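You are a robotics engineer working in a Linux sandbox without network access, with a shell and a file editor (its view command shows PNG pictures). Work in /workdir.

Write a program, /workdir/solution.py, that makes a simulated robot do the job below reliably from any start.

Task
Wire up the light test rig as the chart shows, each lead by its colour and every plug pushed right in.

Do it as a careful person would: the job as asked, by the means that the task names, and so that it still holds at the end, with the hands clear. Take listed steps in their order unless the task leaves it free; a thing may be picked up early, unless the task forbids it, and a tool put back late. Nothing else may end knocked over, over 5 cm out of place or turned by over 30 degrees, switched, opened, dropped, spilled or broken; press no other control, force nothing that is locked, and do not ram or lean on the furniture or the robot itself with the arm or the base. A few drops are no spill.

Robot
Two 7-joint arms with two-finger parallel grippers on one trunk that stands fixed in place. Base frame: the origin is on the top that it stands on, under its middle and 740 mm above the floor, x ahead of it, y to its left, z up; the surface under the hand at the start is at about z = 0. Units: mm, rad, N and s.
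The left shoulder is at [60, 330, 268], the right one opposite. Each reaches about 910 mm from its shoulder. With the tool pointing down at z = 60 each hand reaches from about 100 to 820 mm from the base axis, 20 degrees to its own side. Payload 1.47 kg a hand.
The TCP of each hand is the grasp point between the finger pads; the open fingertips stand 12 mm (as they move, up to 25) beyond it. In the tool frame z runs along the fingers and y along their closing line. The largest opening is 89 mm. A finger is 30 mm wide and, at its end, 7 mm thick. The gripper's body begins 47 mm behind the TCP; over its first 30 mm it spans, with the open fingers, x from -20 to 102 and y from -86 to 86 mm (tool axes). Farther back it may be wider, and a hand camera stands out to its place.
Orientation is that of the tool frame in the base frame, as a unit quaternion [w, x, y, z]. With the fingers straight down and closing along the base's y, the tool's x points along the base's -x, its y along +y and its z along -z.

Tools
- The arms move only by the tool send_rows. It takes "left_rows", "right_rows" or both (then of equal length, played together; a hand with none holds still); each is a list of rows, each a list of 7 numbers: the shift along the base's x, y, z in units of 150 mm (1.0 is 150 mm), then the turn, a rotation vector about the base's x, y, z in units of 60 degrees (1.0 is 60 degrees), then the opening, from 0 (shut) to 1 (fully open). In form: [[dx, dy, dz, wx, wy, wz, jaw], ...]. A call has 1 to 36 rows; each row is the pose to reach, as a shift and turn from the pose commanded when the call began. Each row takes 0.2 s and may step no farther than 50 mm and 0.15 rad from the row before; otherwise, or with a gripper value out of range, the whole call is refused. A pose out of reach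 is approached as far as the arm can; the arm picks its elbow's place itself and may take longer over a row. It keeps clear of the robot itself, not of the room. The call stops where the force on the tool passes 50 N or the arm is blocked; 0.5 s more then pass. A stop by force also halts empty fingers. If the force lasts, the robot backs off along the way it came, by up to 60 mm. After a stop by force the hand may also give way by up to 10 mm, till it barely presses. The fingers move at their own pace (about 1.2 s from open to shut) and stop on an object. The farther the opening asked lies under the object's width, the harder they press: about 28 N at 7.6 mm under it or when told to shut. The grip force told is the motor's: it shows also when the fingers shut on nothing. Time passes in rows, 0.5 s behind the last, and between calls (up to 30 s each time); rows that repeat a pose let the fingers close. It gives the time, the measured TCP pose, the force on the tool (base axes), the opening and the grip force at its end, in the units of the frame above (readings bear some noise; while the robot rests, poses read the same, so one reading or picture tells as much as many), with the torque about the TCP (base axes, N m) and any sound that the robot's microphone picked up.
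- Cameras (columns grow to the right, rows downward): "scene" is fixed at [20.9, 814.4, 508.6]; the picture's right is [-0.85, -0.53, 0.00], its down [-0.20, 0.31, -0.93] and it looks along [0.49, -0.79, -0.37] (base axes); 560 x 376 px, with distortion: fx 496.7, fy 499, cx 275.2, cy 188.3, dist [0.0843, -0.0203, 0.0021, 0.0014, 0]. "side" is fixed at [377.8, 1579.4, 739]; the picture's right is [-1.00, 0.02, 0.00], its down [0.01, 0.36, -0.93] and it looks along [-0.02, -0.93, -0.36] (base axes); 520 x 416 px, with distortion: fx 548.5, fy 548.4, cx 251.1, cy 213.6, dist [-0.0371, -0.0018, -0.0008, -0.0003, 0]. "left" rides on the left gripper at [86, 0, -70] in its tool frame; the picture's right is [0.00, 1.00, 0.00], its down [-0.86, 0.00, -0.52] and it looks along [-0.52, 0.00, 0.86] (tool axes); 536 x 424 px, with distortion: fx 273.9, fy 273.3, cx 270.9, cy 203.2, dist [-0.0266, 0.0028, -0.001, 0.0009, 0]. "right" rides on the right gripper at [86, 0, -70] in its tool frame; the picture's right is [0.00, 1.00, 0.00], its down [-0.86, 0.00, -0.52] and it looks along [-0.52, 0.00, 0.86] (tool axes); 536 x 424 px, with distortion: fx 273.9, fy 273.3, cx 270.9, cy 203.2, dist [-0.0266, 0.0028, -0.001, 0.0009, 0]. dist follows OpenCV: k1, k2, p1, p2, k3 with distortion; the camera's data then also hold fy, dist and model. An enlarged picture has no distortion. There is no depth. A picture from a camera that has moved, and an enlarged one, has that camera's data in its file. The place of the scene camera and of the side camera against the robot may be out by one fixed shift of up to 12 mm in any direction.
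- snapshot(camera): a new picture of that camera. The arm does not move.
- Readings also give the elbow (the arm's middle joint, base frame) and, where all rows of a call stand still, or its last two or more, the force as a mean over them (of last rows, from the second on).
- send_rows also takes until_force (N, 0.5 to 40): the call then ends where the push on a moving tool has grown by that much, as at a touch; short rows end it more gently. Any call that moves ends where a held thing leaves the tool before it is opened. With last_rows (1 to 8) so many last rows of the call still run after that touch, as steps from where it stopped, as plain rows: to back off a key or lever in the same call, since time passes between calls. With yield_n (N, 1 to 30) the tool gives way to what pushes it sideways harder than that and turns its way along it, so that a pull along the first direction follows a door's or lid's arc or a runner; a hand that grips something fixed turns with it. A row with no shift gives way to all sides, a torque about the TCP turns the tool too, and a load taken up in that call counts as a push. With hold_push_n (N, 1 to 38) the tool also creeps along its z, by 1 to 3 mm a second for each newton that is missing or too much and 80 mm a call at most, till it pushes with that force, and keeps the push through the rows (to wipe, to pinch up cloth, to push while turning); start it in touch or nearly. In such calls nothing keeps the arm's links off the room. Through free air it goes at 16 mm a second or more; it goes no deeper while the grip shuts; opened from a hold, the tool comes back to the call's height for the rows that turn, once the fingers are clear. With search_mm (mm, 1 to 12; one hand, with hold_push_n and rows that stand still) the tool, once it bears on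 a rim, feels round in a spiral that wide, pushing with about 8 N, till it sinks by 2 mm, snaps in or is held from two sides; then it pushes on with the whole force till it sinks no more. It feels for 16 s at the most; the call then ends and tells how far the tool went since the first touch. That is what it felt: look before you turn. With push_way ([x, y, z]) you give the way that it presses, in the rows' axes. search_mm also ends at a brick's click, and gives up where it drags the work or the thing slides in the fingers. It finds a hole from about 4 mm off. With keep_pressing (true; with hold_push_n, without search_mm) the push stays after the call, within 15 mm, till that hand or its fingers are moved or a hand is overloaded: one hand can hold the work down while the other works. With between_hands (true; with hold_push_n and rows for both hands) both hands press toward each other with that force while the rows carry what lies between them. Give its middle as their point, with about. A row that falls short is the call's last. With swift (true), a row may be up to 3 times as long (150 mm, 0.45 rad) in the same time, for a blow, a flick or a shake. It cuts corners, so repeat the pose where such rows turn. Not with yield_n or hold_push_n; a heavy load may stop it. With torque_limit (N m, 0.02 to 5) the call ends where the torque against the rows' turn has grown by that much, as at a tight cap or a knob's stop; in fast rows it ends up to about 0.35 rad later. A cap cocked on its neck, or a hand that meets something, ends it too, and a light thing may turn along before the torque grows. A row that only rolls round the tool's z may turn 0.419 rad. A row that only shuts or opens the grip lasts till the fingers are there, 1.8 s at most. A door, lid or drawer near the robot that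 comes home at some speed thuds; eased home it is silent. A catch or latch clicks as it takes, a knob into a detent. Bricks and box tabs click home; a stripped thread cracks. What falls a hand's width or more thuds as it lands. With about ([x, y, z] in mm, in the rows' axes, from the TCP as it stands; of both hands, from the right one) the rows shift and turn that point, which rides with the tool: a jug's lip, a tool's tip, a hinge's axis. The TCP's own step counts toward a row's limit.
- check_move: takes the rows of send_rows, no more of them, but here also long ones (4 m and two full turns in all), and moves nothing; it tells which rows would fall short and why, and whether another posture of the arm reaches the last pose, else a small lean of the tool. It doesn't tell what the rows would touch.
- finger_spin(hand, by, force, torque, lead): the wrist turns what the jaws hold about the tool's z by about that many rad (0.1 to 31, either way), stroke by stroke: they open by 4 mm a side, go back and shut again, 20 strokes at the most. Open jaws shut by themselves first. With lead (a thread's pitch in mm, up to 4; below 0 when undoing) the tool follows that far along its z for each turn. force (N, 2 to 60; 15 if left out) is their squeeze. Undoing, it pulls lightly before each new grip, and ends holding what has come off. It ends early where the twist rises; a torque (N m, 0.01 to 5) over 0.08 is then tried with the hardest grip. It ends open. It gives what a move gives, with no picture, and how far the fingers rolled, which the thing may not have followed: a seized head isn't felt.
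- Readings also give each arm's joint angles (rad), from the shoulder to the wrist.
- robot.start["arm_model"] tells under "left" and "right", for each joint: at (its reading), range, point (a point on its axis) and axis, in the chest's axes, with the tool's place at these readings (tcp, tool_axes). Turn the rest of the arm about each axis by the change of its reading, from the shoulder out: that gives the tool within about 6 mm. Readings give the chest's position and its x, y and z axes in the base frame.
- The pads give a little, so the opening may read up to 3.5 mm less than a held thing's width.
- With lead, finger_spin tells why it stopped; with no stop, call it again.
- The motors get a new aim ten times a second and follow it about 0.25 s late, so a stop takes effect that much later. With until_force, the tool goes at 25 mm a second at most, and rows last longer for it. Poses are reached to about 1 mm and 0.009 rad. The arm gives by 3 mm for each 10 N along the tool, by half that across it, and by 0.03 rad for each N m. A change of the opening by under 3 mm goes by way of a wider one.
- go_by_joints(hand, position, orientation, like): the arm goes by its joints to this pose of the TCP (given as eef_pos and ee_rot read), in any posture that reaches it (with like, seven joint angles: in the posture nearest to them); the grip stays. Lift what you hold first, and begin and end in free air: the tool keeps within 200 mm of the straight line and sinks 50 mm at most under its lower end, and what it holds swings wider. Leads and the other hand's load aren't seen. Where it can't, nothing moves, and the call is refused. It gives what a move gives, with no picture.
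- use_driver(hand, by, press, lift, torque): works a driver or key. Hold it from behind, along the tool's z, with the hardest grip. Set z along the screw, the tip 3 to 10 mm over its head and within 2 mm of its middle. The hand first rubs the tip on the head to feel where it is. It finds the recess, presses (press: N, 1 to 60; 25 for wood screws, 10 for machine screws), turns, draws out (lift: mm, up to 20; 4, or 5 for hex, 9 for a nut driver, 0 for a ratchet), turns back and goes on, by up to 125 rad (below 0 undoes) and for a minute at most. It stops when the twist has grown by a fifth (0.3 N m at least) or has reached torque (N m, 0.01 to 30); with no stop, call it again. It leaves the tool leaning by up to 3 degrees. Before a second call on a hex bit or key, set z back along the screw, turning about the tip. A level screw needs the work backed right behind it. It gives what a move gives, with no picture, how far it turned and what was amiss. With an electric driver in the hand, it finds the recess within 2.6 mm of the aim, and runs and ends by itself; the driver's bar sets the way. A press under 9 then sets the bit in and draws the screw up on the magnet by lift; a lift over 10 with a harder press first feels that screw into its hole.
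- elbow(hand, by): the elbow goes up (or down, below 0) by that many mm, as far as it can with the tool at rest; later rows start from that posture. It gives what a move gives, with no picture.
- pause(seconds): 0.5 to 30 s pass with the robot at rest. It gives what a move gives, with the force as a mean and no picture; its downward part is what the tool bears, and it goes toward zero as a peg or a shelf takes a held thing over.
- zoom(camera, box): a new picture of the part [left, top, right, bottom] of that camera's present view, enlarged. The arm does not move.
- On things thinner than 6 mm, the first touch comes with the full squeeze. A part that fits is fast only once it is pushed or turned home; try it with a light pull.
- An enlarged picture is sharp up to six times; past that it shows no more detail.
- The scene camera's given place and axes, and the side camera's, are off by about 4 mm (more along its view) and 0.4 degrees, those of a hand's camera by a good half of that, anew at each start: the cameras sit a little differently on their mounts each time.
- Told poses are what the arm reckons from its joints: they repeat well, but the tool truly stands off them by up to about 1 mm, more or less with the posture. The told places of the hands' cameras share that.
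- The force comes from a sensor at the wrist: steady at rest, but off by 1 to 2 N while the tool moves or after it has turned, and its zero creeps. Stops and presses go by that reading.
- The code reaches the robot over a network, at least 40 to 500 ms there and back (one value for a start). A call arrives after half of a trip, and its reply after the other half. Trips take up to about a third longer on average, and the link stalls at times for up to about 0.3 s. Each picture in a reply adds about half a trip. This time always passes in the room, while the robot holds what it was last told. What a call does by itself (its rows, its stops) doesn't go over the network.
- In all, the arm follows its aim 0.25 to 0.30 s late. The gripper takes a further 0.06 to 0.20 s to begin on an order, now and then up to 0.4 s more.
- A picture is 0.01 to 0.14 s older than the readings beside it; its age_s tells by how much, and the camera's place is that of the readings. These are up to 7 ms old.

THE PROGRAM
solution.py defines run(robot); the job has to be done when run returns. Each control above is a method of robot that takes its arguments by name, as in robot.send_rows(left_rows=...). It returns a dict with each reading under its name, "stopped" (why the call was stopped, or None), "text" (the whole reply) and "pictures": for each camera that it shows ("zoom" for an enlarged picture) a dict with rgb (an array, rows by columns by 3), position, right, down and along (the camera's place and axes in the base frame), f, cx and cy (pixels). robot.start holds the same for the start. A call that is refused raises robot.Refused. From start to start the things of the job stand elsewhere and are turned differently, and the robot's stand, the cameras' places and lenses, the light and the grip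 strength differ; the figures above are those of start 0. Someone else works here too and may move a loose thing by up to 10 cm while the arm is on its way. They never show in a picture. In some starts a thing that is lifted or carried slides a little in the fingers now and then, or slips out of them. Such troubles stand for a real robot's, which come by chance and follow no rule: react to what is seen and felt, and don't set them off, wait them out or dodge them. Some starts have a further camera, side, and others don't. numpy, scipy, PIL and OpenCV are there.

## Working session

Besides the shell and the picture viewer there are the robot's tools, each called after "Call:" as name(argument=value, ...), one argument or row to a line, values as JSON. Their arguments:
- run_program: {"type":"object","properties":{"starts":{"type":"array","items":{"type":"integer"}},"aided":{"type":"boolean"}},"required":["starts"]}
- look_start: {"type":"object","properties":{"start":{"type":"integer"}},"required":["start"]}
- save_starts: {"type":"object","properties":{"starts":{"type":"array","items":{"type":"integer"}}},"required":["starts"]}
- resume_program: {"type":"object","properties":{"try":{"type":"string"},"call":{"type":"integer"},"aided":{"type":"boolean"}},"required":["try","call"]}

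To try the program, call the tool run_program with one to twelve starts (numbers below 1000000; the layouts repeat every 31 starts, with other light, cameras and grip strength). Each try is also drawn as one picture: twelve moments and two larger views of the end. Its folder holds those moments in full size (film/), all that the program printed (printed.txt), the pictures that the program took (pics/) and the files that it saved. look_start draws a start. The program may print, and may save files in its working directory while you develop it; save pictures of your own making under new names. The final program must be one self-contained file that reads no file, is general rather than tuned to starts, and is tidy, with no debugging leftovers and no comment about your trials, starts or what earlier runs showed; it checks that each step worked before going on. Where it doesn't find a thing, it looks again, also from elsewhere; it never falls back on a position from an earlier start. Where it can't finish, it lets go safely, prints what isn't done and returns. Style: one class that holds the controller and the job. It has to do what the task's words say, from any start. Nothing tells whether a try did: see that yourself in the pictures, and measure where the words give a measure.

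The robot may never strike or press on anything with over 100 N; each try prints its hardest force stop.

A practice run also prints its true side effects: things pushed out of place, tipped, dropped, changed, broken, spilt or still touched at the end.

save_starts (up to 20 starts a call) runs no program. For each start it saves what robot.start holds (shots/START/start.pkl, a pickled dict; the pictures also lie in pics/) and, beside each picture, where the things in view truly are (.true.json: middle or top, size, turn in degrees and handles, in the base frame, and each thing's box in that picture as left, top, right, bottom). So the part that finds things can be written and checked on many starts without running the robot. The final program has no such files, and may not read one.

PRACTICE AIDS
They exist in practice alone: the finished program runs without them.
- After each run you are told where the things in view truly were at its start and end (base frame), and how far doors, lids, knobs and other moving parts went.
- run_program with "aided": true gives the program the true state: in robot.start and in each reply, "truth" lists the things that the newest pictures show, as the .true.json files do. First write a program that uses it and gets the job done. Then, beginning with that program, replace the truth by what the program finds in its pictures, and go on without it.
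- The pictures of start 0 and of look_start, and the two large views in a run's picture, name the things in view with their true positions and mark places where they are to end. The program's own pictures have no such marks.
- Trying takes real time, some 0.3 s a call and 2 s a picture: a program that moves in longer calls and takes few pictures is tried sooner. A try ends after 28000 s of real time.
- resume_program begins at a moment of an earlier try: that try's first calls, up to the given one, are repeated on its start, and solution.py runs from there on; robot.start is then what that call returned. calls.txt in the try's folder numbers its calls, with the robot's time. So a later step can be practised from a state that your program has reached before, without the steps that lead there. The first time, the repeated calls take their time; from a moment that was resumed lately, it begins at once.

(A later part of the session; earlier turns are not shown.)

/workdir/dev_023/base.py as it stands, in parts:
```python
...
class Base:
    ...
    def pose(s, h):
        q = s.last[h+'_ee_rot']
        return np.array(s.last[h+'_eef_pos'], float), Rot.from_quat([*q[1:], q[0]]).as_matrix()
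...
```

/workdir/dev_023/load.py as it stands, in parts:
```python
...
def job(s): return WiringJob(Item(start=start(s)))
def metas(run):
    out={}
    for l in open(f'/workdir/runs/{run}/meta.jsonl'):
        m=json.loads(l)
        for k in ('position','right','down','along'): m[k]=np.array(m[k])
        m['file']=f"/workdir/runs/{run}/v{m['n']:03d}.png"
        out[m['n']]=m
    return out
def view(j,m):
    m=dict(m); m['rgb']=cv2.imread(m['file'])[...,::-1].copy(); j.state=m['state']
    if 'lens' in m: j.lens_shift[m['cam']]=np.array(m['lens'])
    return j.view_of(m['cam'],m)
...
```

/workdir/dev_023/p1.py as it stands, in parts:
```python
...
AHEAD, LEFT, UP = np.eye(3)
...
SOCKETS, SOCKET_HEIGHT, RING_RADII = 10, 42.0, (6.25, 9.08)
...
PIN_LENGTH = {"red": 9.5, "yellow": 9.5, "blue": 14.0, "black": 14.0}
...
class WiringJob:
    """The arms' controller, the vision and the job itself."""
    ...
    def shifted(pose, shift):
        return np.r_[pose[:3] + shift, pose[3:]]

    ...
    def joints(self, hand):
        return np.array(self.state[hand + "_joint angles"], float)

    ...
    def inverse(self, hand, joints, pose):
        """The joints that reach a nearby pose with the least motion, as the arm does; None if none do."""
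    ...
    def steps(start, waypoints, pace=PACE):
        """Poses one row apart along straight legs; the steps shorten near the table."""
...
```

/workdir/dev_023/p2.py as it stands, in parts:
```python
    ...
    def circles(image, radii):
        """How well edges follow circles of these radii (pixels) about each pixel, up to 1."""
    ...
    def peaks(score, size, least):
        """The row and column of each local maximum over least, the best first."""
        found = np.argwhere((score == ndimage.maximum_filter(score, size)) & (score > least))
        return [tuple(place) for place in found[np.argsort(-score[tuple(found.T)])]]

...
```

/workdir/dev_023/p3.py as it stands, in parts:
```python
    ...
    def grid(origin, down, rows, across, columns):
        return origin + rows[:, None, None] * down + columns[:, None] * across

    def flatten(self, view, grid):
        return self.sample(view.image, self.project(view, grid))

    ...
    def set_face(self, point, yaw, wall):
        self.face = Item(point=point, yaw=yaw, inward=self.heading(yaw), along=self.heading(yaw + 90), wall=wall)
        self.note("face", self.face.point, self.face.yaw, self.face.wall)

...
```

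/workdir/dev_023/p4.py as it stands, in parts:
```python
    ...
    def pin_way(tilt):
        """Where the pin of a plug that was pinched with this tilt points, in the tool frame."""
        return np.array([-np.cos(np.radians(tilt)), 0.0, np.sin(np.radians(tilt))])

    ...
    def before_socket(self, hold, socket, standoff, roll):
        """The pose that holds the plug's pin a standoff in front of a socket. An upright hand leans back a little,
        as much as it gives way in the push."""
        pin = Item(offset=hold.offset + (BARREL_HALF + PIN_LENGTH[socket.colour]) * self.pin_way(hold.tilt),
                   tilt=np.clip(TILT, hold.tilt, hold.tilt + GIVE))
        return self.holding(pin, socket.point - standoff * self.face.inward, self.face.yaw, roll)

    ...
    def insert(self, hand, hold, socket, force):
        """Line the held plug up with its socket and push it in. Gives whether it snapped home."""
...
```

View /workdir/tmp/a.png

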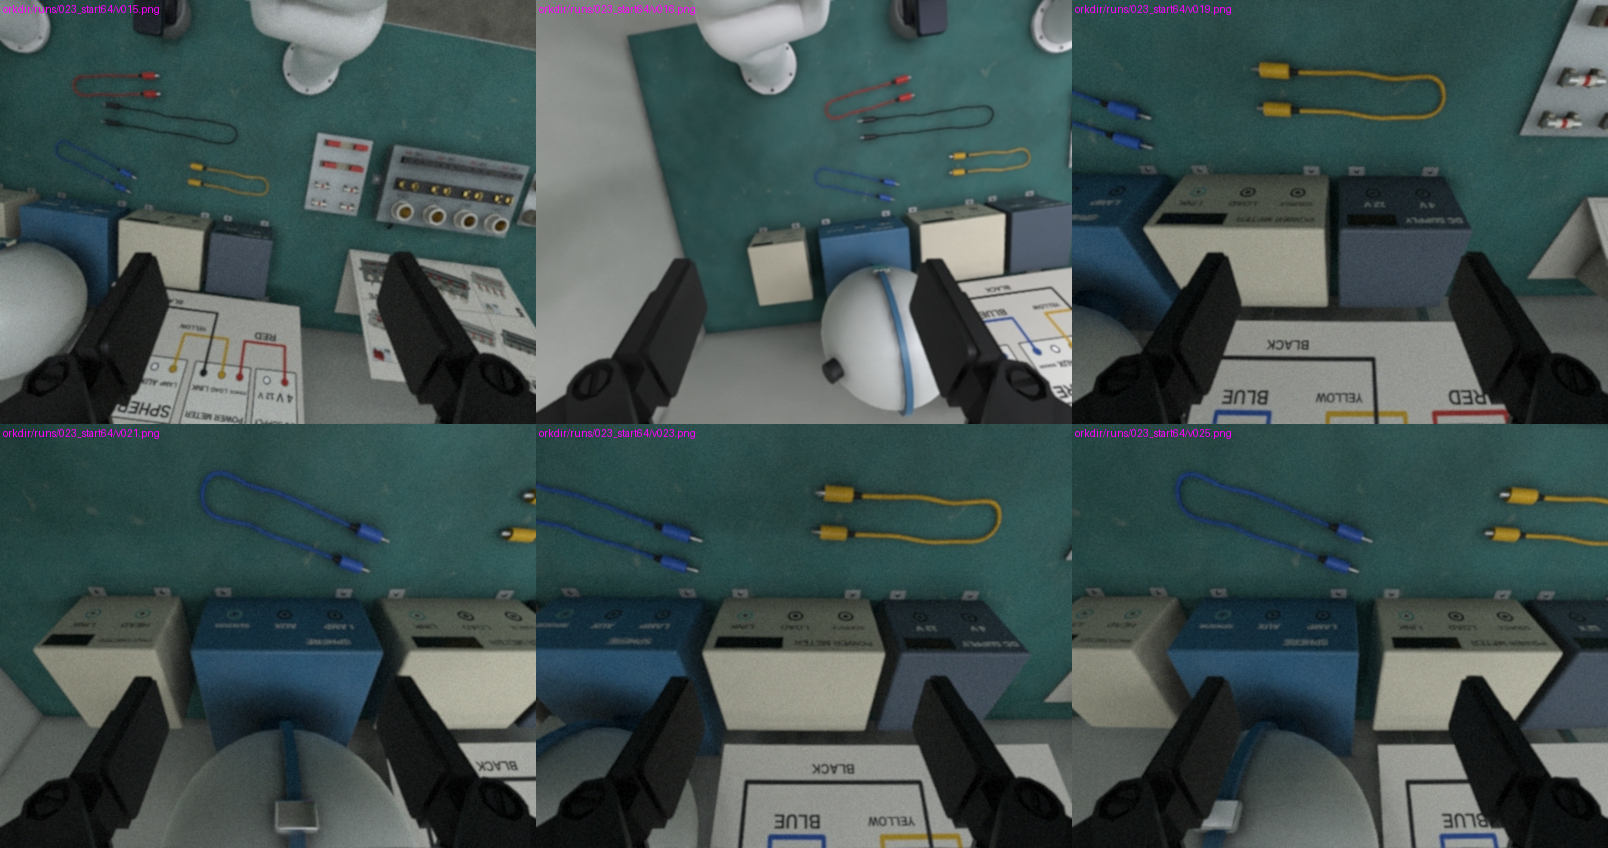

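```bash
cd /workdir && cat > tmp/r64.py <<'EOF'
exec(open('/workdir/dev/replay.py').read())
M=metas('023_start64'); j=job(0); j.set_face(np.array([454,4,0.]),0.5,-634)
for n in (19,21,23,25,27,29):
    v=view(j,M[n])
    panel = j.grid(j.face.point, UP, SOCKET_HEIGHT + np.arange(-24, 24, 0.5), j.face.along, v.position @ j.face.along + np.arange(-330, 330, 0.5))
    score = j.circles(j.flatten(v, panel), 2 * np.array(RING_RADII))
    print(n,[(int(panel[p][1]),int(panel[p][2]),round(score[p],2)) for p in j.peaks(score,81,0.2)])
EOF
python3 tmp/r64.py | sed 's/np.float64//g'; for f in runs/02[013]_start*/log.txt; do echo $f $(grep -m1 '\* sockets' $f | grep -o '\] 0\.[0-9]*' | cut -c3- | sort | head -2 | tr '\n' ' '); done | sort -k2 | head -14; sed -n 268,400p runs/023_start63/log.txt | cut -c1-250
```

```text
19 [(109, 43, (0.79)), (49, 42, (0.76)), (258, 44, (0.67)), (198, 44, (0.65)), (-111, 41, (0.5)), (-10, 42, (0.35)), (457, 60, (0.26)), (152, 62, (0.25)), (-53, 28, (0.24))]
21 [(-170, 40, (0.67)), (47, 43, (0.64)), (-110, 41, (0.62)), (106, 43, (0.61)), (-230, 40, (0.55)), (-342, 39, (0.42)), (-403, 38, (0.42)), (-11, 43, (0.39)), (-278, 40, (0.23)), (-55, 55, (0.23)), (-56, 33, (0.22)), (-444, 22, (0.22))]
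23 [(108, 44, (0.82)), (49, 43, (0.81)), (256, 45, (0.58)), (197, 45, (0.55)), (-110, 41, (0.54)), (-171, 41, (0.52)), (-232, 41, (0.42)), (-10, 43, (0.32)), (149, 30, (0.26)), (-219, 65, (0.26)), (-77, 56, (0.25))]
25 [(48, 43, (0.77)), (-110, 41, (0.64)), (107, 43, (0.64)), (-171, 41, (0.6)), (-230, 40, (0.56)), (-11, 43, (0.47)), (195, 45, (0.47)), (-342, 40, (0.38)), (-403, 39, (0.28)), (147, 26, (0.28)), (147, 60, (0.25)), (-63, 36, (0.22))]
27 [(110, 43, (0.81)), (50, 43, (0.71)), (199, 44, (0.7)), (258, 45, (0.67)), (-10, 42, (0.34)), (-52, 29, (0.24)), (154, 28, (0.22)), (467, 59, (0.22))]
29 [(-110, 41, (0.63)), (47, 42, (0.61)), (-170, 40, (0.56)), (-230, 40, (0.56)), (-11, 42, (0.38)), (-402, 38, (0.37)), (-341, 39, (0.35)), (-118, 65, (0.27)), (-61, 29, (0.27)), (-277, 60, (0.24)), (-445, 22, (0.2))]
runs/023_start64/log.txt
runs/021_start74/log.txt 0.45 0.49
runs/023_start99/log.txt 0.46 0.47
runs/021_start73/log.txt 0.51 0.53
runs/023_start71/log.txt 0.51 0.63
runs/023_start69/log.txt 0.52 0.54
runs/020_start37/log.txt 0.53 0.57
runs/020_start34/log.txt 0.55 0.56
runs/023_start63/log.txt 0.55 0.62
runs/021_start63/log.txt 0.57 0.59
runs/023_start77/log.txt 0.57 0.60
runs/023_start67/log.txt 0.57 0.63
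runs/021_start68/log.txt 0.60 0.65
runs/020_start41/log.txt 0.61 0.64
#197 t=380.5 (610) left swing<park<survey_bench n=0 [288.1 271.6 570.9 8.6 -17.9 0.07] F[-0.3 0.00 0.00] w25.2 q[-0.10 -0.10 0.20 0.9 0.20 2.6 -2.8] 
#198 zoom right survey_bench 
   * bench (black [261.5 55.0] -20.00 1.08) (black [342.5 53.5] -75.00 0.74) (yellow [413.0 86.5] 170.00 0.56)
   * plan right black [261.5 55.0 6.9] [254.9 57.4 7.5 -20.0 6.0 0.00] 10 22.00
#199 t=383.6 (615) right swing n=0 [187.5 -8.6 549.0 -19.8 0.09 0.13] F[-0.10 0.3 0.10] w24.4 q[1.2 -0.10 -0.00 1.1 -0.00 2.1 -1.6] 
#200 t=386.5 (617) right  n=11 [244.9 59.9 106.6 -20.1 6.1 -0.4] F[-0.5 0.00 0.00] w24.4 q[1.1 0.00 0.00 2.3 -0.20 0.8 -1.5] 
#201 zoom right see_plug<pinch_plug 
   * hover (black [263.0 56.5] -20.00 1.05)
   * refine black [263.0 56.5 6.9] -20.00 1.05 [-1.9 1.0 -0.7 1.7] 0.42
   * pinch [253.9 59.9 7.5 -18.3 6.0 0.00]
#202 t=388.1 (620) right lower_onto<pinch_plug n=3 [252.6 60.3 24.8 -18.7 6.2 -0.14] F[-0.10 0.4 0.20] w24.4 q 
#203 t=389.8 (622) right lower_onto<pinch_plug n=5 [254.2 59.7 7.2 -18.7 6.2 -0.03] F[0.10 -0.20 -0.3] w24.4 q 
#204 t=391.0 (623) right set_opening<shut<pinch_plug n=1 [254.1 59.7 7.2 -18.1 6.2 -0.06] F[0.00 0.00 -0.20] w13.9 q 
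#205 t=395.3 (636) right  n=14 [404.0 -302.7 74.1 -0.09 6.2 -6.0] F[-0.10 0.10 -0.10] w13.9 q[0.8 -0.3 -0.7 2.7 -0.5 0.6 -2.6] 
#206 zoom right see_hold<check_hold 
   * hold [-6.8 0.00 1.0] [-1.4 0.3 0.4 3.6] 0.64
#207 zoom right see_socket<insert 
   * socket 10 [453.3 -350.5 42.0] [449.9 -348.9 44.7] 0.66
#208 t=397.1 (642) right insert n=3 [410.4 -349.6 56.2 -0.3 9.8 -6.1] F[-0.10 0.00 -0.3] w13.9 q 
#209 t=399.0 (645) right settle<insert n=2 [416.4 -351.0 41.8 -0.3 9.8 -6.1] F[-0.10 0.00 -0.20] w13.6 q 
#210 t=399.8 (646) right settle<insert n=1 [416.4 -350.9 41.7 -0.3 9.8 -6.1] F[0.00 0.00 -0.3] w13.6 q 
#211 t=400.6 (648) right settle<insert n=1 [416.2 -349.4 40.3 -0.3 9.8 -6.1] F[0.00 -0.10 -0.3] w13.6 q 
#212 t=404.7 (656) right insert n=8 [434.3 -350.0 41.5 -0.3 8.3 -6.2] F[-1.6 -0.10 -0.10] w13.6 q[0.7 -0.10 -0.8 2.7 -0.4 0.4 -2.8] ['heard: snap', 'stopped in row 8 (right hand): it sank and bears again, or is held from two sides; the commanded pose
   * pushed True 14.97 [18.0 0.6 0.17 -0.3 -1.5 -0.2]
#213 t=405.7 (658) right set_opening n=1 [434.4 -350.0 41.6 -0.3 8.3 -6.2] F[0.00 -0.10 -0.20] w25.5 q 
#214 t=409.0 (661) right park<let_go n=13 [405.8 -321.3 548.3 -29.5 0.3 0.09] F[0.5 0.6 -0.10] w25.5 q[0.6 -0.10 -0.5 1.1 -0.10 2.1 -2.5] 
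#215 t=410.4 (662) right swing<park<let_go n=0 [288.0 -271.4 571.4 -8.4 -17.8 -0.3] F[-0.10 -0.10 -0.4] w25.5 q[0.20 -0.10 -0.10 0.9 0.10 2.6 -2.8] 
#216 t=411.5 (663) left swing<park<let_go n=0 [288.2 271.6 570.9 8.6 -17.9 0.07] F[-0.4 0.20 -0.3] w25.2 q[-0.10 -0.10 0.20 0.9 0.20 2.6 -2.8] 
#217 t=412.6 (663) left swing<survey_bench n=0 [288.2 271.6 570.9 8.6 -17.9 0.07] F[-0.4 0.20 0.00] w25.2 q[-0.10 -0.10 0.20 0.9 0.20 2.6 -2.8] 
#218 zoom left survey_bench 
#219 t=414.6 (667) left swing<park<survey_bench n=0 [288.2 271.6 570.9 8.6 -17.9 0.07] F[-0.4 0.20 0.10] w25.2 q[-0.10 -0.10 0.20 0.9 0.20 2.6 -2.8] 
#220 zoom right survey_bench 
   * bench (yellow [353.0 62.5] 40.00 0.60) (yellow [411.5 86.5] 175.00 0.57)
   * idle 1
#221 t=416.4 (670) left swing<park<let_go n=0 [288.2 271.6 570.9 8.6 -17.9 0.07] F[-0.3 0.20 0.00] w25.2 q[-0.10 -0.10 0.20 0.9 0.20 2.6 -2.8] 
#222 t=418.0 (671) left swing<survey_bench n=0 [239.7 178.2 570.7 -5.0 -17.5 4.1] F[-0.4 0.4 -0.10] w25.2 q[0.5 -0.10 0.00 0.9 0.20 2.6 -2.5] 
#223 zoom left survey_bench 
#224 t=420.4 (675) left swing<park<survey_bench n=0 [287.8 272.1 570.6 8.6 -17.9 -0.04] F[-0.3 0.10 -0.3] w25.2 q[0.3 -0.10 -0.20 0.9 0.10 2.6 -2.7] 
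#225 t=421.7 (676) right swing<survey_bench n=0 [239.8 -177.5 571.2 5.2 -17.7 -4.2] F[-0.20 0.3 0.20] w25.5 q[0.4 -0.10 0.20 0.9 0.20 2.6 -2.5] 
#226 zoom right survey_bench 
#227 t=424.0 (680) right swing<park<survey_bench n=0 [288.1 -272.2 571.6 -8.4 -18.1 -0.3] F[-0.10 0.20 -0.20] w25.5 q[0.20 -0.10 -0.10 0.9 0.10 2.6 -2.8] 
   * bench (black [425.0 -86.0] -160.00 0.85) (black [435.5 85.0] 165.00 0.84) (black [438.5 -117.5] -175.00 0.80) (black [444.5 -312.5] -95.00 0.78) (black [431.0 110.5] -150.00 0.74) (yellow [354.5 65.5] 40.00 0.66) (yellow [315.5 38.5] -140.00 0.5
   * plan right black [453.1 -350.3 42.0] [432.2 -350.2 41.0 -0.04 6.0 0.00] 10 0
#228 t=431.0 (684) right swing n=0 [392.2 -297.0 563.0 27.3 -3.0 -11.3] F[-0.10 0.00 -0.10] w25.5 q[-1.0 -0.3 0.9 1.1 0.00 2.1 2.6] 
#229 t=433.7 (686) right  n=10 [421.3 -351.1 140.7 -0.00 5.6 0.00] F[-0.10 0.00 -0.5] w25.5 q[-0.9 -0.5 0.9 2.6 0.5 0.9 2.7] 
#230 t=434.7 (687) right lower_onto<draw_out n=2 [430.5 -350.0 59.5 0.11 5.6 -0.01] F[0.00 0.10 -0.10] w25.5 q 
#231 t=436.4 (688) right lower_onto<draw_out n=5 [432.1 -350.2 40.7 0.11 5.8 -0.12] F[-0.10 -0.10 0.10] w25.5 q 
#232 t=437.6 (690) right set_opening<shut<draw_out n=1 [431.9 -350.1 40.6 0.02 6.0 0.3] F[-1.2 -0.6 -0.10] w13.9 q 
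#233 t=440.4 (696) right draw_out n=11 [402.1 -350.6 40.9 -0.01 5.8 -0.11] F[0.10 -0.20 -0.10] w13.9 q[-1.0 -0.20 1.1 2.8 0.5 0.4 2.7] ['heard: pop']
   * hoist [425.0 -86.0 6.9] [273.3 -89.9 0.00] 60
#234 t=444.0 (703) right  n=12 [295.2 -50.9 360.4 60.0 5.9 0.06] F[0.4 0.4 -0.3] w13.9 q[-0.3 -0.7 0.7 2.0 0.5 1.6 2.4] 
#235 t=449.2 (714) right  n=23 [295.8 -51.2 369.7 60.0 6.0 0.10] F[-0.10 0.6 -0.10] w13.9 q[-0.3 -0.7 0.7 2.0 0.5 1.6 2.4] 
#236 t=451.9 (721) right  n=10 [403.9 -303.7 72.9 -0.2 6.0 -0.10] F[0.10 -0.20 -0.20] w13.6 q[-0.9 -0.5 1.1 2.7 0.7 0.6 2.7] 
#237 zoom right see_hold<check_hold 
   * hold [-7.0 0.00 -0.3] [1.4 0.03 0.5 1.5] 0.59
#238 zoom right see_socket<insert 
   * socket 10 [453.1 -350.3 42.0] [450.0 -348.9 44.7] 0.66
#239 t=453.7 (727) right insert n=3 [408.7 -350.1 56.1 -0.01 7.5 -0.2] F[-0.20 -0.10 -0.10] w13.6 q 
#240 t=454.8 (729) right settle<insert n=2 [413.3 -350.1 41.0 -0.02 7.5 -0.3] F[-0.5 0.00 0.00] w13.6 q 
#241 t=461.0 (745) right insert n=8 [437.1 -350.2 39.9 0.01 -1.3 -0.7] F[-4.9 -0.10 -0.20] w13.3 q[-1.9 -0.10 1.8 2.6 0.20 0.6 2.9] ['heard: snap', 'stops so far: 1, the hardest at 50 N', 'stopped in row 8 (right hand): the force on the tool passed i
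   * pushed True 20.62 [23.6 -0.15 -0.8 0.05 -8.8 -0.6]
#242 t=462.6 (746) right set_opening n=1 [437.7 -350.1 40.1 0.01 -1.1 -0.7] F[-0.10 -0.3 0.00] w25.2 q 
#243 t=466.1 (749) right park<let_go n=13 [405.2 -345.1 548.2 28.5 0.08 -0.14] F[0.10 0.00 -0.10] w25.2 q[-1.0 -0.20 0.8 1.1 0.10 2.1 2.5] 
#244 t=472.8 (753) right swing<park<let_go n=0 [288.5 -271.6 570.8 -8.4 -18.0 0.07] F[-0.20 0.10 0.10] w25.2 q[-0.10 -0.10 0.20 0.9 0.20 2.6 -2.8] 
#245 t=473.9 (754) left swing<park<let_go n=0 [287.8 271.6 570.7 8.5 -17.8 0.05] F[-0.20 0.20 0.00] w25.2 q[0.3 -0.10 -0.20 0.9 0.10 2.6 -2.7] 
#246 t=474.9 (756) left swing<survey_bench n=0 [287.9 271.6 570.7 8.5 -17.8 0.05] F[-0.20 0.3 0.00] w25.2 q[0.3 -0.10 -0.20 0.9 0.10 2.6 -2.7] 
#247 zoom left survey_bench 
#248 t=477.0 (759) left swing<park<survey_bench n=0 [287.8 271.6 570.7 8.5 -17.8 0.05] F[-0.20 0.20 -0.10] w25.2 q[0.3 -0.10 -0.20 0.9 0.10 2.6 -2.7] 
#249 t=478.1 (760) right swing<survey_bench n=0 [288.5 -271.6 570.8 -8.4 -18.0 0.07] F[0.10 0.10 0.00] w25.2 q[-0.10 -0.10 0.20 0.9 0.20 2.6 -2.8] 
#250 zoom right survey_bench 
#251 t=480.1 (763) right swing<park<survey_bench n=0 [288.5 -271.6 570.8 -8.4 -18.0 0.07] F[0.00 0.10 0.10] w25.2 q[-0.10 -0.10 0.20 0.9 0.20 2.6 -2.8] 
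   * bench (black [344.0 74.5] 50.00 0.98) (yellow [297.5 2.5] -120.00 0.64) (yellow [411.5 86.5] 175.00 0.58) (yellow [317.0 34.0] -140.00 0.57)
   * clear left black [344.0 74.5 6.9] [354.2 86.7 10.7 50.0 2.0 0.00] (-16.00 0) 0
#252 t=482.8 (765) left swing n=0 [318.8 101.3 548.5 50.1 -0.05 -0.10] F[-0.5 0.00 -0.5] w25.2 q[0.7 -0.10 0.00 1.1 0.00 2.1 -1.5] 
#253 t=485.5 (767) left  n=10 [350.9 84.3 110.5 50.1 2.0 0.2] F[-0.6 0.4 -0.7] w25.2 q[0.7 -0.10 0.00 2.5 -0.00 0.8 -1.5] 
#254 zoom left see_plug<pinch_plug 
   * hover (black [345.5 77.5] 50.00 1.22)
   * refine black [345.5 77.5 6.9] 50.00 1.22 [-0.6 -0.3 -1.0 0.7] 0.38
   * pinch None
   * SETBACK something is in the fingers' way beside the black plug
#255 t=489.0 (771) left park<let_go n=12 [318.5 101.1 548.6 50.1 -0.05 -0.10] F[-0.3 0.3 -0.5] w25.2 q[0.7 -0.10 0.10 1.1 0.00 2.1 -1.5] 
#256 t=491.2 (773) left swing<park<let_go n=0 [288.5 272.0 570.9 8.4 -18.0 0.05] F[-0.10 0.3 0.00] w25.2 q[0.20 -0.10 -0.10 0.9 0.10 2.6 -2.8] 
#257 t=492.3 (774) right swing<park<let_go n=0 [288.5 -271.6 570.8 -8.4 -18.0 0.07] F[0.00 0.00 -0.10] w25.2 q[-0.10 -0.10 0.20 0.9 0.20 2.6 -2.8] 
#258 zoom left survey_bench 
#259 t=494.4 (777) right swing<survey_bench n=0 [288.5 -271.6 570.8 -8.4 -18.0 0.07] F[0.00 0.10 -0.20] w25.2 q[-0.10 -0.10 0.20 0.9 0.20 2.6 -2.8] 
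#260 zoom right survey_bench 
#261 t=496.4 (780) right swing<park<survey_bench n=0 [288.5 -271.6 570.8 -8.4 -18.0 0.07] F[0.00 -0.10 -0.20] w25.2 q[-0.10 -0.10 0.20 0.9 0.20 2.6 -2.8] 
   * bench (black [347.0 79.0] 50.00 1.02) (yellow [297.5 4.0] -120.00 0.67) (yellow [408.5 85.0] 175.00 0.55) (yellow [318.5 34.0] -140.00 0.55)
   * clear left black [347.0 79.0 6.9] [357.2 91.2 7.5 50.0 6.0 0.00] (-16.00 0) 0
#262 t=499.2 (783) left swing n=0 [306.1 87.6 548.9 49.8 0.3 0.01] F[-0.5 0.20 -0.20] w25.2 q[0.6 -0.10 0.10 1.1 0.00 2.1 -1.5] 
#263 t=502.1 (786) left  n=11 [350.3 83.7 106.8 49.9 6.0 0.2] F[-0.6 0.10 -0.3] w25.2 q[0.6 -0.10 0.20 2.5 -0.10 0.8 -1.4] 
#264 zoom left see_plug<pinch_plug 
   * hover (black [345.5 79.0] 55.00 1.24) (black [327.5 52.0] -115.00 0.58)
   * refine black [345.5 79.0 6.9] 55.00 1.24 [-0.5 -1.5 -1.3 -5.3] 0.36
   * pinch None
   * SETBACK something is in the fingers' way beside the black plug
#265 t=505.8 (790) left park<let_go n=13 [306.6 87.3 548.7 49.8 -0.09 -0.5] F[-0.3 0.4 -0.6] w25.2 q[0.6 -0.10 0.10 1.1 0.00 2.1 -1.5] 
#266 t=508.0 (791) left swing<park<let_go n=0 [288.1 271.8 570.8 8.5 -17.8 0.16] F[-0.10 0.3 -0.10] w25.2 q[0.4 -0.10 -0.20 0.9 0.10 2.6 -2.7] 
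#267 t=509.2 (792) right swing<park<let_go n=0 [288.5 -271.6 570.8 -8.4 -18.0 0.07] F[-0.20 0.10 0.20] w25.2 q[-0.10 -0.10 0.20 0.9 0.20 2.6 -2.8] 
#268 t=510.3 (793) left swing<survey_bench n=0 [288.0 271.6 570.9 8.5 -18.0 -0.05] F[-0.10 0.00 -0.20] w25.2 q[0.4 -0.10 -0.20 0.9 0.10 2.6 -2.7] 
#269 zoom left survey_bench 
#270 t=512.4 (796) left swing<park<survey_bench n=0 [288.1 271.6 570.8 8.5 -18.0 -0.05] F[-0.10 0.20 -0.10] w25.2 q[0.4 -0.10 -0.20 0.9 0.10 2.6 -2.7] 
#271 t=513.5 (797) right swing<survey_bench n=0 [288.5 -271.6 570.8 -8.4 -18.0 0.07] F[-0.10 0.20 0.00] w25.2 q[-0.10 -0.10 0.20 0.9 0.20 2.6 -2.8] 
#272 zoom right survey_bench 
#273 t=515.5 (800) right swing<park<survey_bench n=0 [288.5 -271.6 570.8 -8.4 -18.0 0.07] F[-0.10 0.20 0.10] w25.2 q[-0.10 -0.10 0.20 0.9 0.20 2.6 -2.8] 
   * bench (black [344.0 76.0] 55.00 0.99) (yellow [297.5 2.5] -120.00 0.65) (yellow [318.5 34.0] -145.00 0.57) (yellow [408.5 85.0] 175.00 0.57)
   * plan right black [453.1 -350.1 42.0] [432.2 -350.1 41.0 -0.04 6.0 0.00] 10 0
#274 t=522.5 (805) right swing n=0 [392.5 -296.8 562.4 27.5 -2.8 -11.3] F[0.10 0.10 0.3] w25.2 q[-1.0 -0.3 0.9 1.1 0.00 2.1 2.6] 
#275 t=525.2 (807) right  n=10 [421.1 -350.3 140.4 -0.2 5.8 0.13] F[-0.4 0.10 -0.20] w25.2 q[-0.9 -0.5 0.8 2.6 0.5 0.9 2.7] 
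#276 t=526.2 (808) right lower_onto<draw_out n=2 [430.1 -350.3 59.3 -0.11 6.0 0.12] F[0.20 0.3 0.3] w25.2 q 
#277 t=527.9 (810) right lower_onto<draw_out n=5 [432.0 -349.5 41.0 -0.2 6.0 0.01] F[0.10 0.10 -0.10] w25.2 q 
#278 t=529.1 (811) right set_opening<shut<draw_out n=1 [432.0 -349.8 41.0 -0.2 6.0 0.01] F[0.20 -1.5 0.00] w13.6 q 
#279 t=531.9 (816) right draw_out n=11 [402.6 -349.7 40.7 -0.11 6.0 0.01] F[-0.10 0.10 -0.20] w13.6 q[-1.0 -0.20 1.1 2.8 0.5 0.4 2.7] ['heard: pop']
   * hoist [344.0 76.0 6.9] [273.4 105.1 0.00] 60
#280 t=536.2 (824) right  n=15 [295.8 144.4 359.8 60.0 6.1 0.05] F[0.00 1.3 -0.5] w13.6 q[-0.8 -0.5 1.6 1.5 0.5 1.5 2.9] 
#281 t=541.5 (836) right  n=23 [296.5 144.0 370.1 60.0 6.1 0.05] F[0.00 0.4 -0.10] w13.6 q[-0.9 -0.5 1.6 1.5 0.5 1.6 2.9] 
#282 t=544.7 (844) right  n=13 [404.0 -303.3 73.0 0.11 6.0 -0.01] F[-0.4 0.20 0.00] w13.6 q[-0.9 -0.4 1.1 2.7 0.7 0.6 2.7] 
#283 zoom right see_hold<check_hold 
   * hold [-7.0 0.00 -0.3] [0.4 0.05 0.12 0.3] 0.59
#284 zoom right see_socket<insert 
   * socket 10 [453.1 -350.1 42.0] [449.4 -348.9 45.3] 0.66
#285 t=546.5 (849) right insert n=3 [409.1 -350.2 56.3 0.11 6.3 -0.12] F[-0.10 0.10 -0.3] w13.6 q 
#286 t=547.5 (852) right settle<insert n=2 [414.7 -349.7 41.1 0.11 6.3 -0.12] F[-0.10 -0.20 -0.3] w13.6 q 
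#287 t=548.4 (853) right settle<insert n=1 [414.9 -351.2 41.0 0.11 6.3 -0.12] F[-0.10 0.10 -0.20] w13.6 q 
#288 t=549.2 (855) right settle<insert n=1 [414.7 -349.7 40.9 0.2 6.3 -0.2] F[-0.10 0.00 -0.3] w13.6 q 
#289 t=556.1 (872) right insert n=8 [436.3 -350.1 40.0 0.12 -3.1 -0.11] F[-4.4 0.6 -2.6] w13.3 q[-1.9 -0.20 1.9 2.5 0.3 0.6 2.9] ['heard: snap', 'stops so far: 2, the hardest at 50 N', 'stopped in row 8 (right hand): the force on the tool passed its 
   * pushed True 18.67 [21.7 0.18 -1.0 0.16 -9.3 -0.11]
#290 t=557.8 (875) right set_opening n=1 [437.4 -347.9 40.1 0.2 -2.1 -0.6] F[-10.5 6.0 4.2] w24.4 q 
#291 t=566.2 (883) right retrace<park<let_go n=36 [296.0 144.1 427.7 59.8 5.9 0.07] F[0.00 0.7 0.20] w25.2 q[-1.1 -0.5 1.7 1.2 0.5 1.8 2.9] 
#292 t=574.0 (889) right retrace<park<let_go n=36 [431.9 -349.8 70.1 -0.10 6.2 0.3] F[0.00 0.20 -0.10] w25.2 q[-1.0 -0.20 1.0 2.7 0.4 0.5 2.8] 
#293 t=577.9 (893) right retrace<park<let_go n=16 [391.9 -296.5 562.9 27.2 -2.8 -11.1] F[-0.20 0.20 -0.20] w25.2 q[-0.9 -0.20 0.9 1.1 -0.00 2.1 2.6] 
#294 t=584.7 (899) right swing<park<let_go n=0 [288.3 -271.2 570.9 -8.5 -17.9 -0.17] F[0.00 0.3 -0.10] w25.2 q[-0.10 -0.10 0.20 0.9 0.20 2.6 -2.8] 
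#295 t=585.8 (900) left swing<park<let_go n=0 [288.0 271.6 570.8 8.5 -18.0 -0.05] F[-0.4 0.20 0.00] w25.2 q[0.4 -0.10 -0.20 0.9 0.10 2.6 -2.7] 
```

```bash
cd /workdir && cat > tmp/sw.py <<'EOF'
exec(open('/workdir/dev/replay.py').read())
import glob,re
rows=[]
for d in sorted(glob.glob('/workdir/runs/02[013]_start*')):
    run=os.path.basename(d); log=open(d+'/log.txt').read(); M=metas(run)
    for m in re.finditer(r'#(\d+) zoom (\w+) see_socket<insert(?:(?!see_socket).)*?\* pushed (\w+) (\S+) \[([^\]]*)\]',log,re.S):
        n,h=int(m[1]),m[2]; keep,loc=pickle.load(open(f'{d}/s{n:03d}.pkl','rb')); j=WiringJob.__new__(WiringJob); j.__dict__.update(keep); j.state=M[n]['state']
        s=loc['socket']; p0=j.pose(h); q=j.joints(h); hold=Item(offset=7*j.pin_way(p0[4]),tilt=p0[4])
        near,home=(j.before_socket(hold,s,g,p0[5]) for g in (6,-PIN_LENGTH[s.colour])); above=j.shifted(near,32*UP-8*AHEAD)
        for p in j.steps(p0,[above,near]): q=q if q is None else j.inverse(h,q,p)
        if q is None: continue
        q2=j.inverse(h,q,home)
        if q2 is None: continue
        rows.append((np.abs(q2-q).max(),run,n,h,s.number,m[3],float(m[4])-PIN_LENGTH[s.colour],float(m[5].split()[4]),q2.round(1)))
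rows.sort(key=lambda r:-r[0]); print(len(rows))
for r in rows[:28]: print(f'{r[0]:.2f}',*r[1:6],f'{r[6]:.1f}',*r[7:])
print(np.percentile([r[0] for r in rows],[10,50,75,90]))
print('worst tilt'); 
for r in sorted(rows,key=lambda r:r[7])[:8]: print(f'{r[0]:.2f}',*r[1:6],f'{r[6]:.1f}',*r[7:])
EOF
python3 tmp/sw.py
```

```text
286
0.18 023_start72 154 right 10 True 1.1 -2.6 [ 1.3 -0.2 -1.5  2.7 -0.5  0.5 -2.8]
0.17 021_start74 212 right 10 True 2.4 -3.6 [ 1.3 -0.3 -1.5  2.7 -0.6  0.5 -2.8]
0.17 021_start73 142 right 9 True 0.8 -1.4 [-1.4 -0.2  1.4  2.7  0.5  0.5  2.7]
0.16 023_start63 284 right 10 True 4.7 -9.3 [-1.3 -0.1  1.3  2.7  0.3  0.4  2.8]
0.16 023_start63 238 right 10 True 6.6 -8.8 [-1.3 -0.2  1.3  2.7  0.4  0.4  2.8]
0.15 023_start62 181 right 10 True 0.4 -2.1 [ 0.9 -0.1 -1.   2.7 -0.4  0.4 -2.9]
0.15 020_start33 153 right 10 True 2.3 -2.7 [ 1.3 -0.4 -1.6  2.6 -0.8  0.5 -2.8]
0.15 023_start35 143 right 10 True -0.4 -2.4 [ 0.9 -0.1 -1.   2.7 -0.4  0.4 -2.8]
0.14 023_start69 113 left 1 True -0.8 -1.2 [ 1.2 -0.1 -1.2  2.7 -0.2  0.4 -2.9]
0.14 021_start75 75 right 6 True 0.2 -1.4 [ 1.7  0.  -1.   2.6 -0.1  0.4 -2.4]
0.14 021_start38 162 left 1 True 1.6 -1.5 [ 1.4 -0.2 -1.4  2.7 -0.5  0.4 -2.8]
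0.14 021_start63 122 left 1 True 1.7 -1.3 [ 1.2 -0.1 -1.2  2.7 -0.3  0.4 -2.9]
0.14 021_start63 142 left 1 True 0.8 -2.9 [-1.3 -0.3  1.5  2.7  0.6  0.5  2.8]
0.13 020_start32 36 left 9 True -0.5 -2.7 [ 1.   1.1  0.2  0.8 -0.3  1.2 -2. ]
0.13 023_start31 38 left 1 True 2.4 -2.2 [ 1.1 -0.1 -1.1  2.7 -0.2  0.4 -2.9]
0.13 023_start63 136 left 1 True 1.4 -1.5 [-1.3 -0.3  1.5  2.7  0.6  0.5  2.8]
0.13 023_start69 38 left 9 True -0.5 -2.4 [ 1.   1.1  0.2  0.8 -0.3  1.2 -2. ]
0.13 020_start32 139 left 1 True -0.0 -2.1 [-1.4 -0.3  1.5  2.7  0.6  0.5  2.7]
0.13 023_start35 74 left 9 True -0.3 -2.3 [ 1.   1.1  0.3  0.8 -0.3  1.2 -2. ]
0.13 023_start72 74 left 9 True -0.2 -2.8 [ 1.   1.1  0.1  0.8 -0.2  1.2 -2. ]
0.13 021_start70 105 right 6 True -0.2 -2.7 [ 1.6  0.  -1.   2.6 -0.1  0.4 -2.4]
0.13 020_start44 74 right 6 True -0.2 -2.0 [ 1.6  0.  -1.   2.6 -0.1  0.4 -2.4]
0.13 020_start40 156 right 10 True 1.7 -3.0 [ 0.9 -0.1 -0.8  2.7 -0.2  0.4 -2.9]
0.13 020_start41 76 left 9 True 0.9 -2.4 [ 1.   1.1  0.1  0.8 -0.2  1.2 -2. ]
0.13 020_start32 117 left 1 True 0.5 -2.4 [ 1.  -0.1 -1.   2.7 -0.2  0.4 -3. ]
0.13 023_start31 114 left 9 True 0.5 -2.3 [ 1.   1.1  0.1  0.8 -0.2  1.2 -2. ]
0.13 023_start63 207 right 10 True 1.0 -1.5 [ 0.8 -0.1 -0.9  2.7 -0.4  0.4 -2.9]
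0.13 023_start99 186 right 10 True 1.6 -2.8 [ 1.2 -0.5 -1.6  2.6 -0.9  0.6 -2.8]
[0.04 0.06 0.08 0.12]
worst tilt
0.16 023_start63 284 right 10 True 4.7 -9.3 [-1.3 -0.1  1.3  2.7  0.3  0.4  2.8]
0.16 023_start63 238 right 10 True 6.6 -8.8 [-1.3 -0.2  1.3  2.7  0.4  0.4  2.8]
0.05 020_start45 146 left 8 False 2.1 -4.1 [ 0.8  0.5  0.1  2.  -0.2  0.7 -2.2]
0.07 023_start99 98 right 9 True 3.0 -3.9 [-0.4 -0.   0.3  2.7  0.1  0.4  2.9]
0.04 020_start44 55 right 3 True 1.3 -3.7 [ 0.9  0.4  0.1  2.  -0.2  0.7 -2. ]
0.17 021_start74 212 right 10 True 2.4 -3.6 [ 1.3 -0.3 -1.5  2.7 -0.6  0.5 -2.8]
0.09 021_start75 114 right 9 True -0.1 -3.6 [-1.3 -0.7  1.4  2.8  1.2  0.8  2.3]
0.08 020_start44 137 right 9 True -0.1 -3.6 [-0.7 -0.3  0.7  2.8  0.4  0.4  2.8]
```

Call:
save_starts(
  starts=[124,125,126,127,128,129,130,131,132,133,134,135,136,137,138,139,155,156,157,158],
)

```text
shots/124: start.pkl, pics/000_scene.true.json, pics/000_right.true.json, pics/000_left.true.json, pics/000_side.true.json
shots/125: start.pkl, pics/000_scene.true.json, pics/000_right.true.json, pics/000_left.true.json, pics/000_side.true.json
shots/126: start.pkl, pics/000_scene.true.json, pics/000_right.true.json, pics/000_left.true.json, pics/000_side.true.json
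shots/127: start.pkl, pics/000_scene.true.json, pics/000_right.true.json, pics/000_left.true.json, pics/000_side.true.json
shots/128: start.pkl, pics/000_scene.true.json, pics/000_right.true.json, pics/000_left.true.json, pics/000_side.true.json
shots/129: start.pkl, pics/000_scene.true.json, pics/000_right.true.json, pics/000_left.true.json, pics/000_side.true.json
shots/130: start.pkl, pics/000_scene.true.json, pics/000_right.true.json, pics/000_left.true.json, pics/000_side.true.json
shots/131: start.pkl, pics/000_scene.true.json, pics/000_right.true.json, pics/000_left.true.json, pics/000_side.true.json
shots/132: start.pkl, pics/000_scene.true.json, pics/000_right.true.json, pics/000_left.true.json, pics/000_side.true.json
shots/133: start.pkl, pics/000_scene.true.json, pics/000_right.true.json, pics/000_left.true.json, pics/000_side.true.json
shots/134: start.pkl, pics/000_scene.true.json, pics/000_right.true.json, pics/000_left.true.json, pics/000_side.true.json
shots/135: start.pkl, pics/000_scene.true.json, pics/000_right.true.json, pics/000_left.true.json, pics/000_side.true.json
shots/136: start.pkl, pics/000_scene.true.json, pics/000_right.true.json, pics/000_left.true.json, pics/000_side.true.json
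shots/137: start.pkl, pics/000_scene.true.json, pics/000_right.true.json, pics/000_left.true.json, pics/000_side.true.json
shots/138: start.pkl, pics/000_scene.true.json, pics/000_right.true.json, pics/000_left.true.json, pics/000_side.true.json
shots/139: start.pkl, pics/000_scene.true.json, pics/000_right.true.json, pics/000_left.true.json, pics/000_side.true.json
shots/155: start.pkl, pics/000_scene.true.json, pics/000_right.true.json, pics/000_left.true.json, pics/000_side.true.json
shots/156: start.pkl, pics/000_scene.true.json, pics/000_right.true.json, pics/000_left.true.json, pics/000_side.true.json
shots/157: start.pkl, pics/000_scene.true.json, pics/000_right.true.json, pics/000_left.true.json, pics/000_side.true.json
shots/158: start.pkl, pics/000_scene.true.json, pics/000_right.true.json, pics/000_left.true.json, pics/000_side.true.json
```

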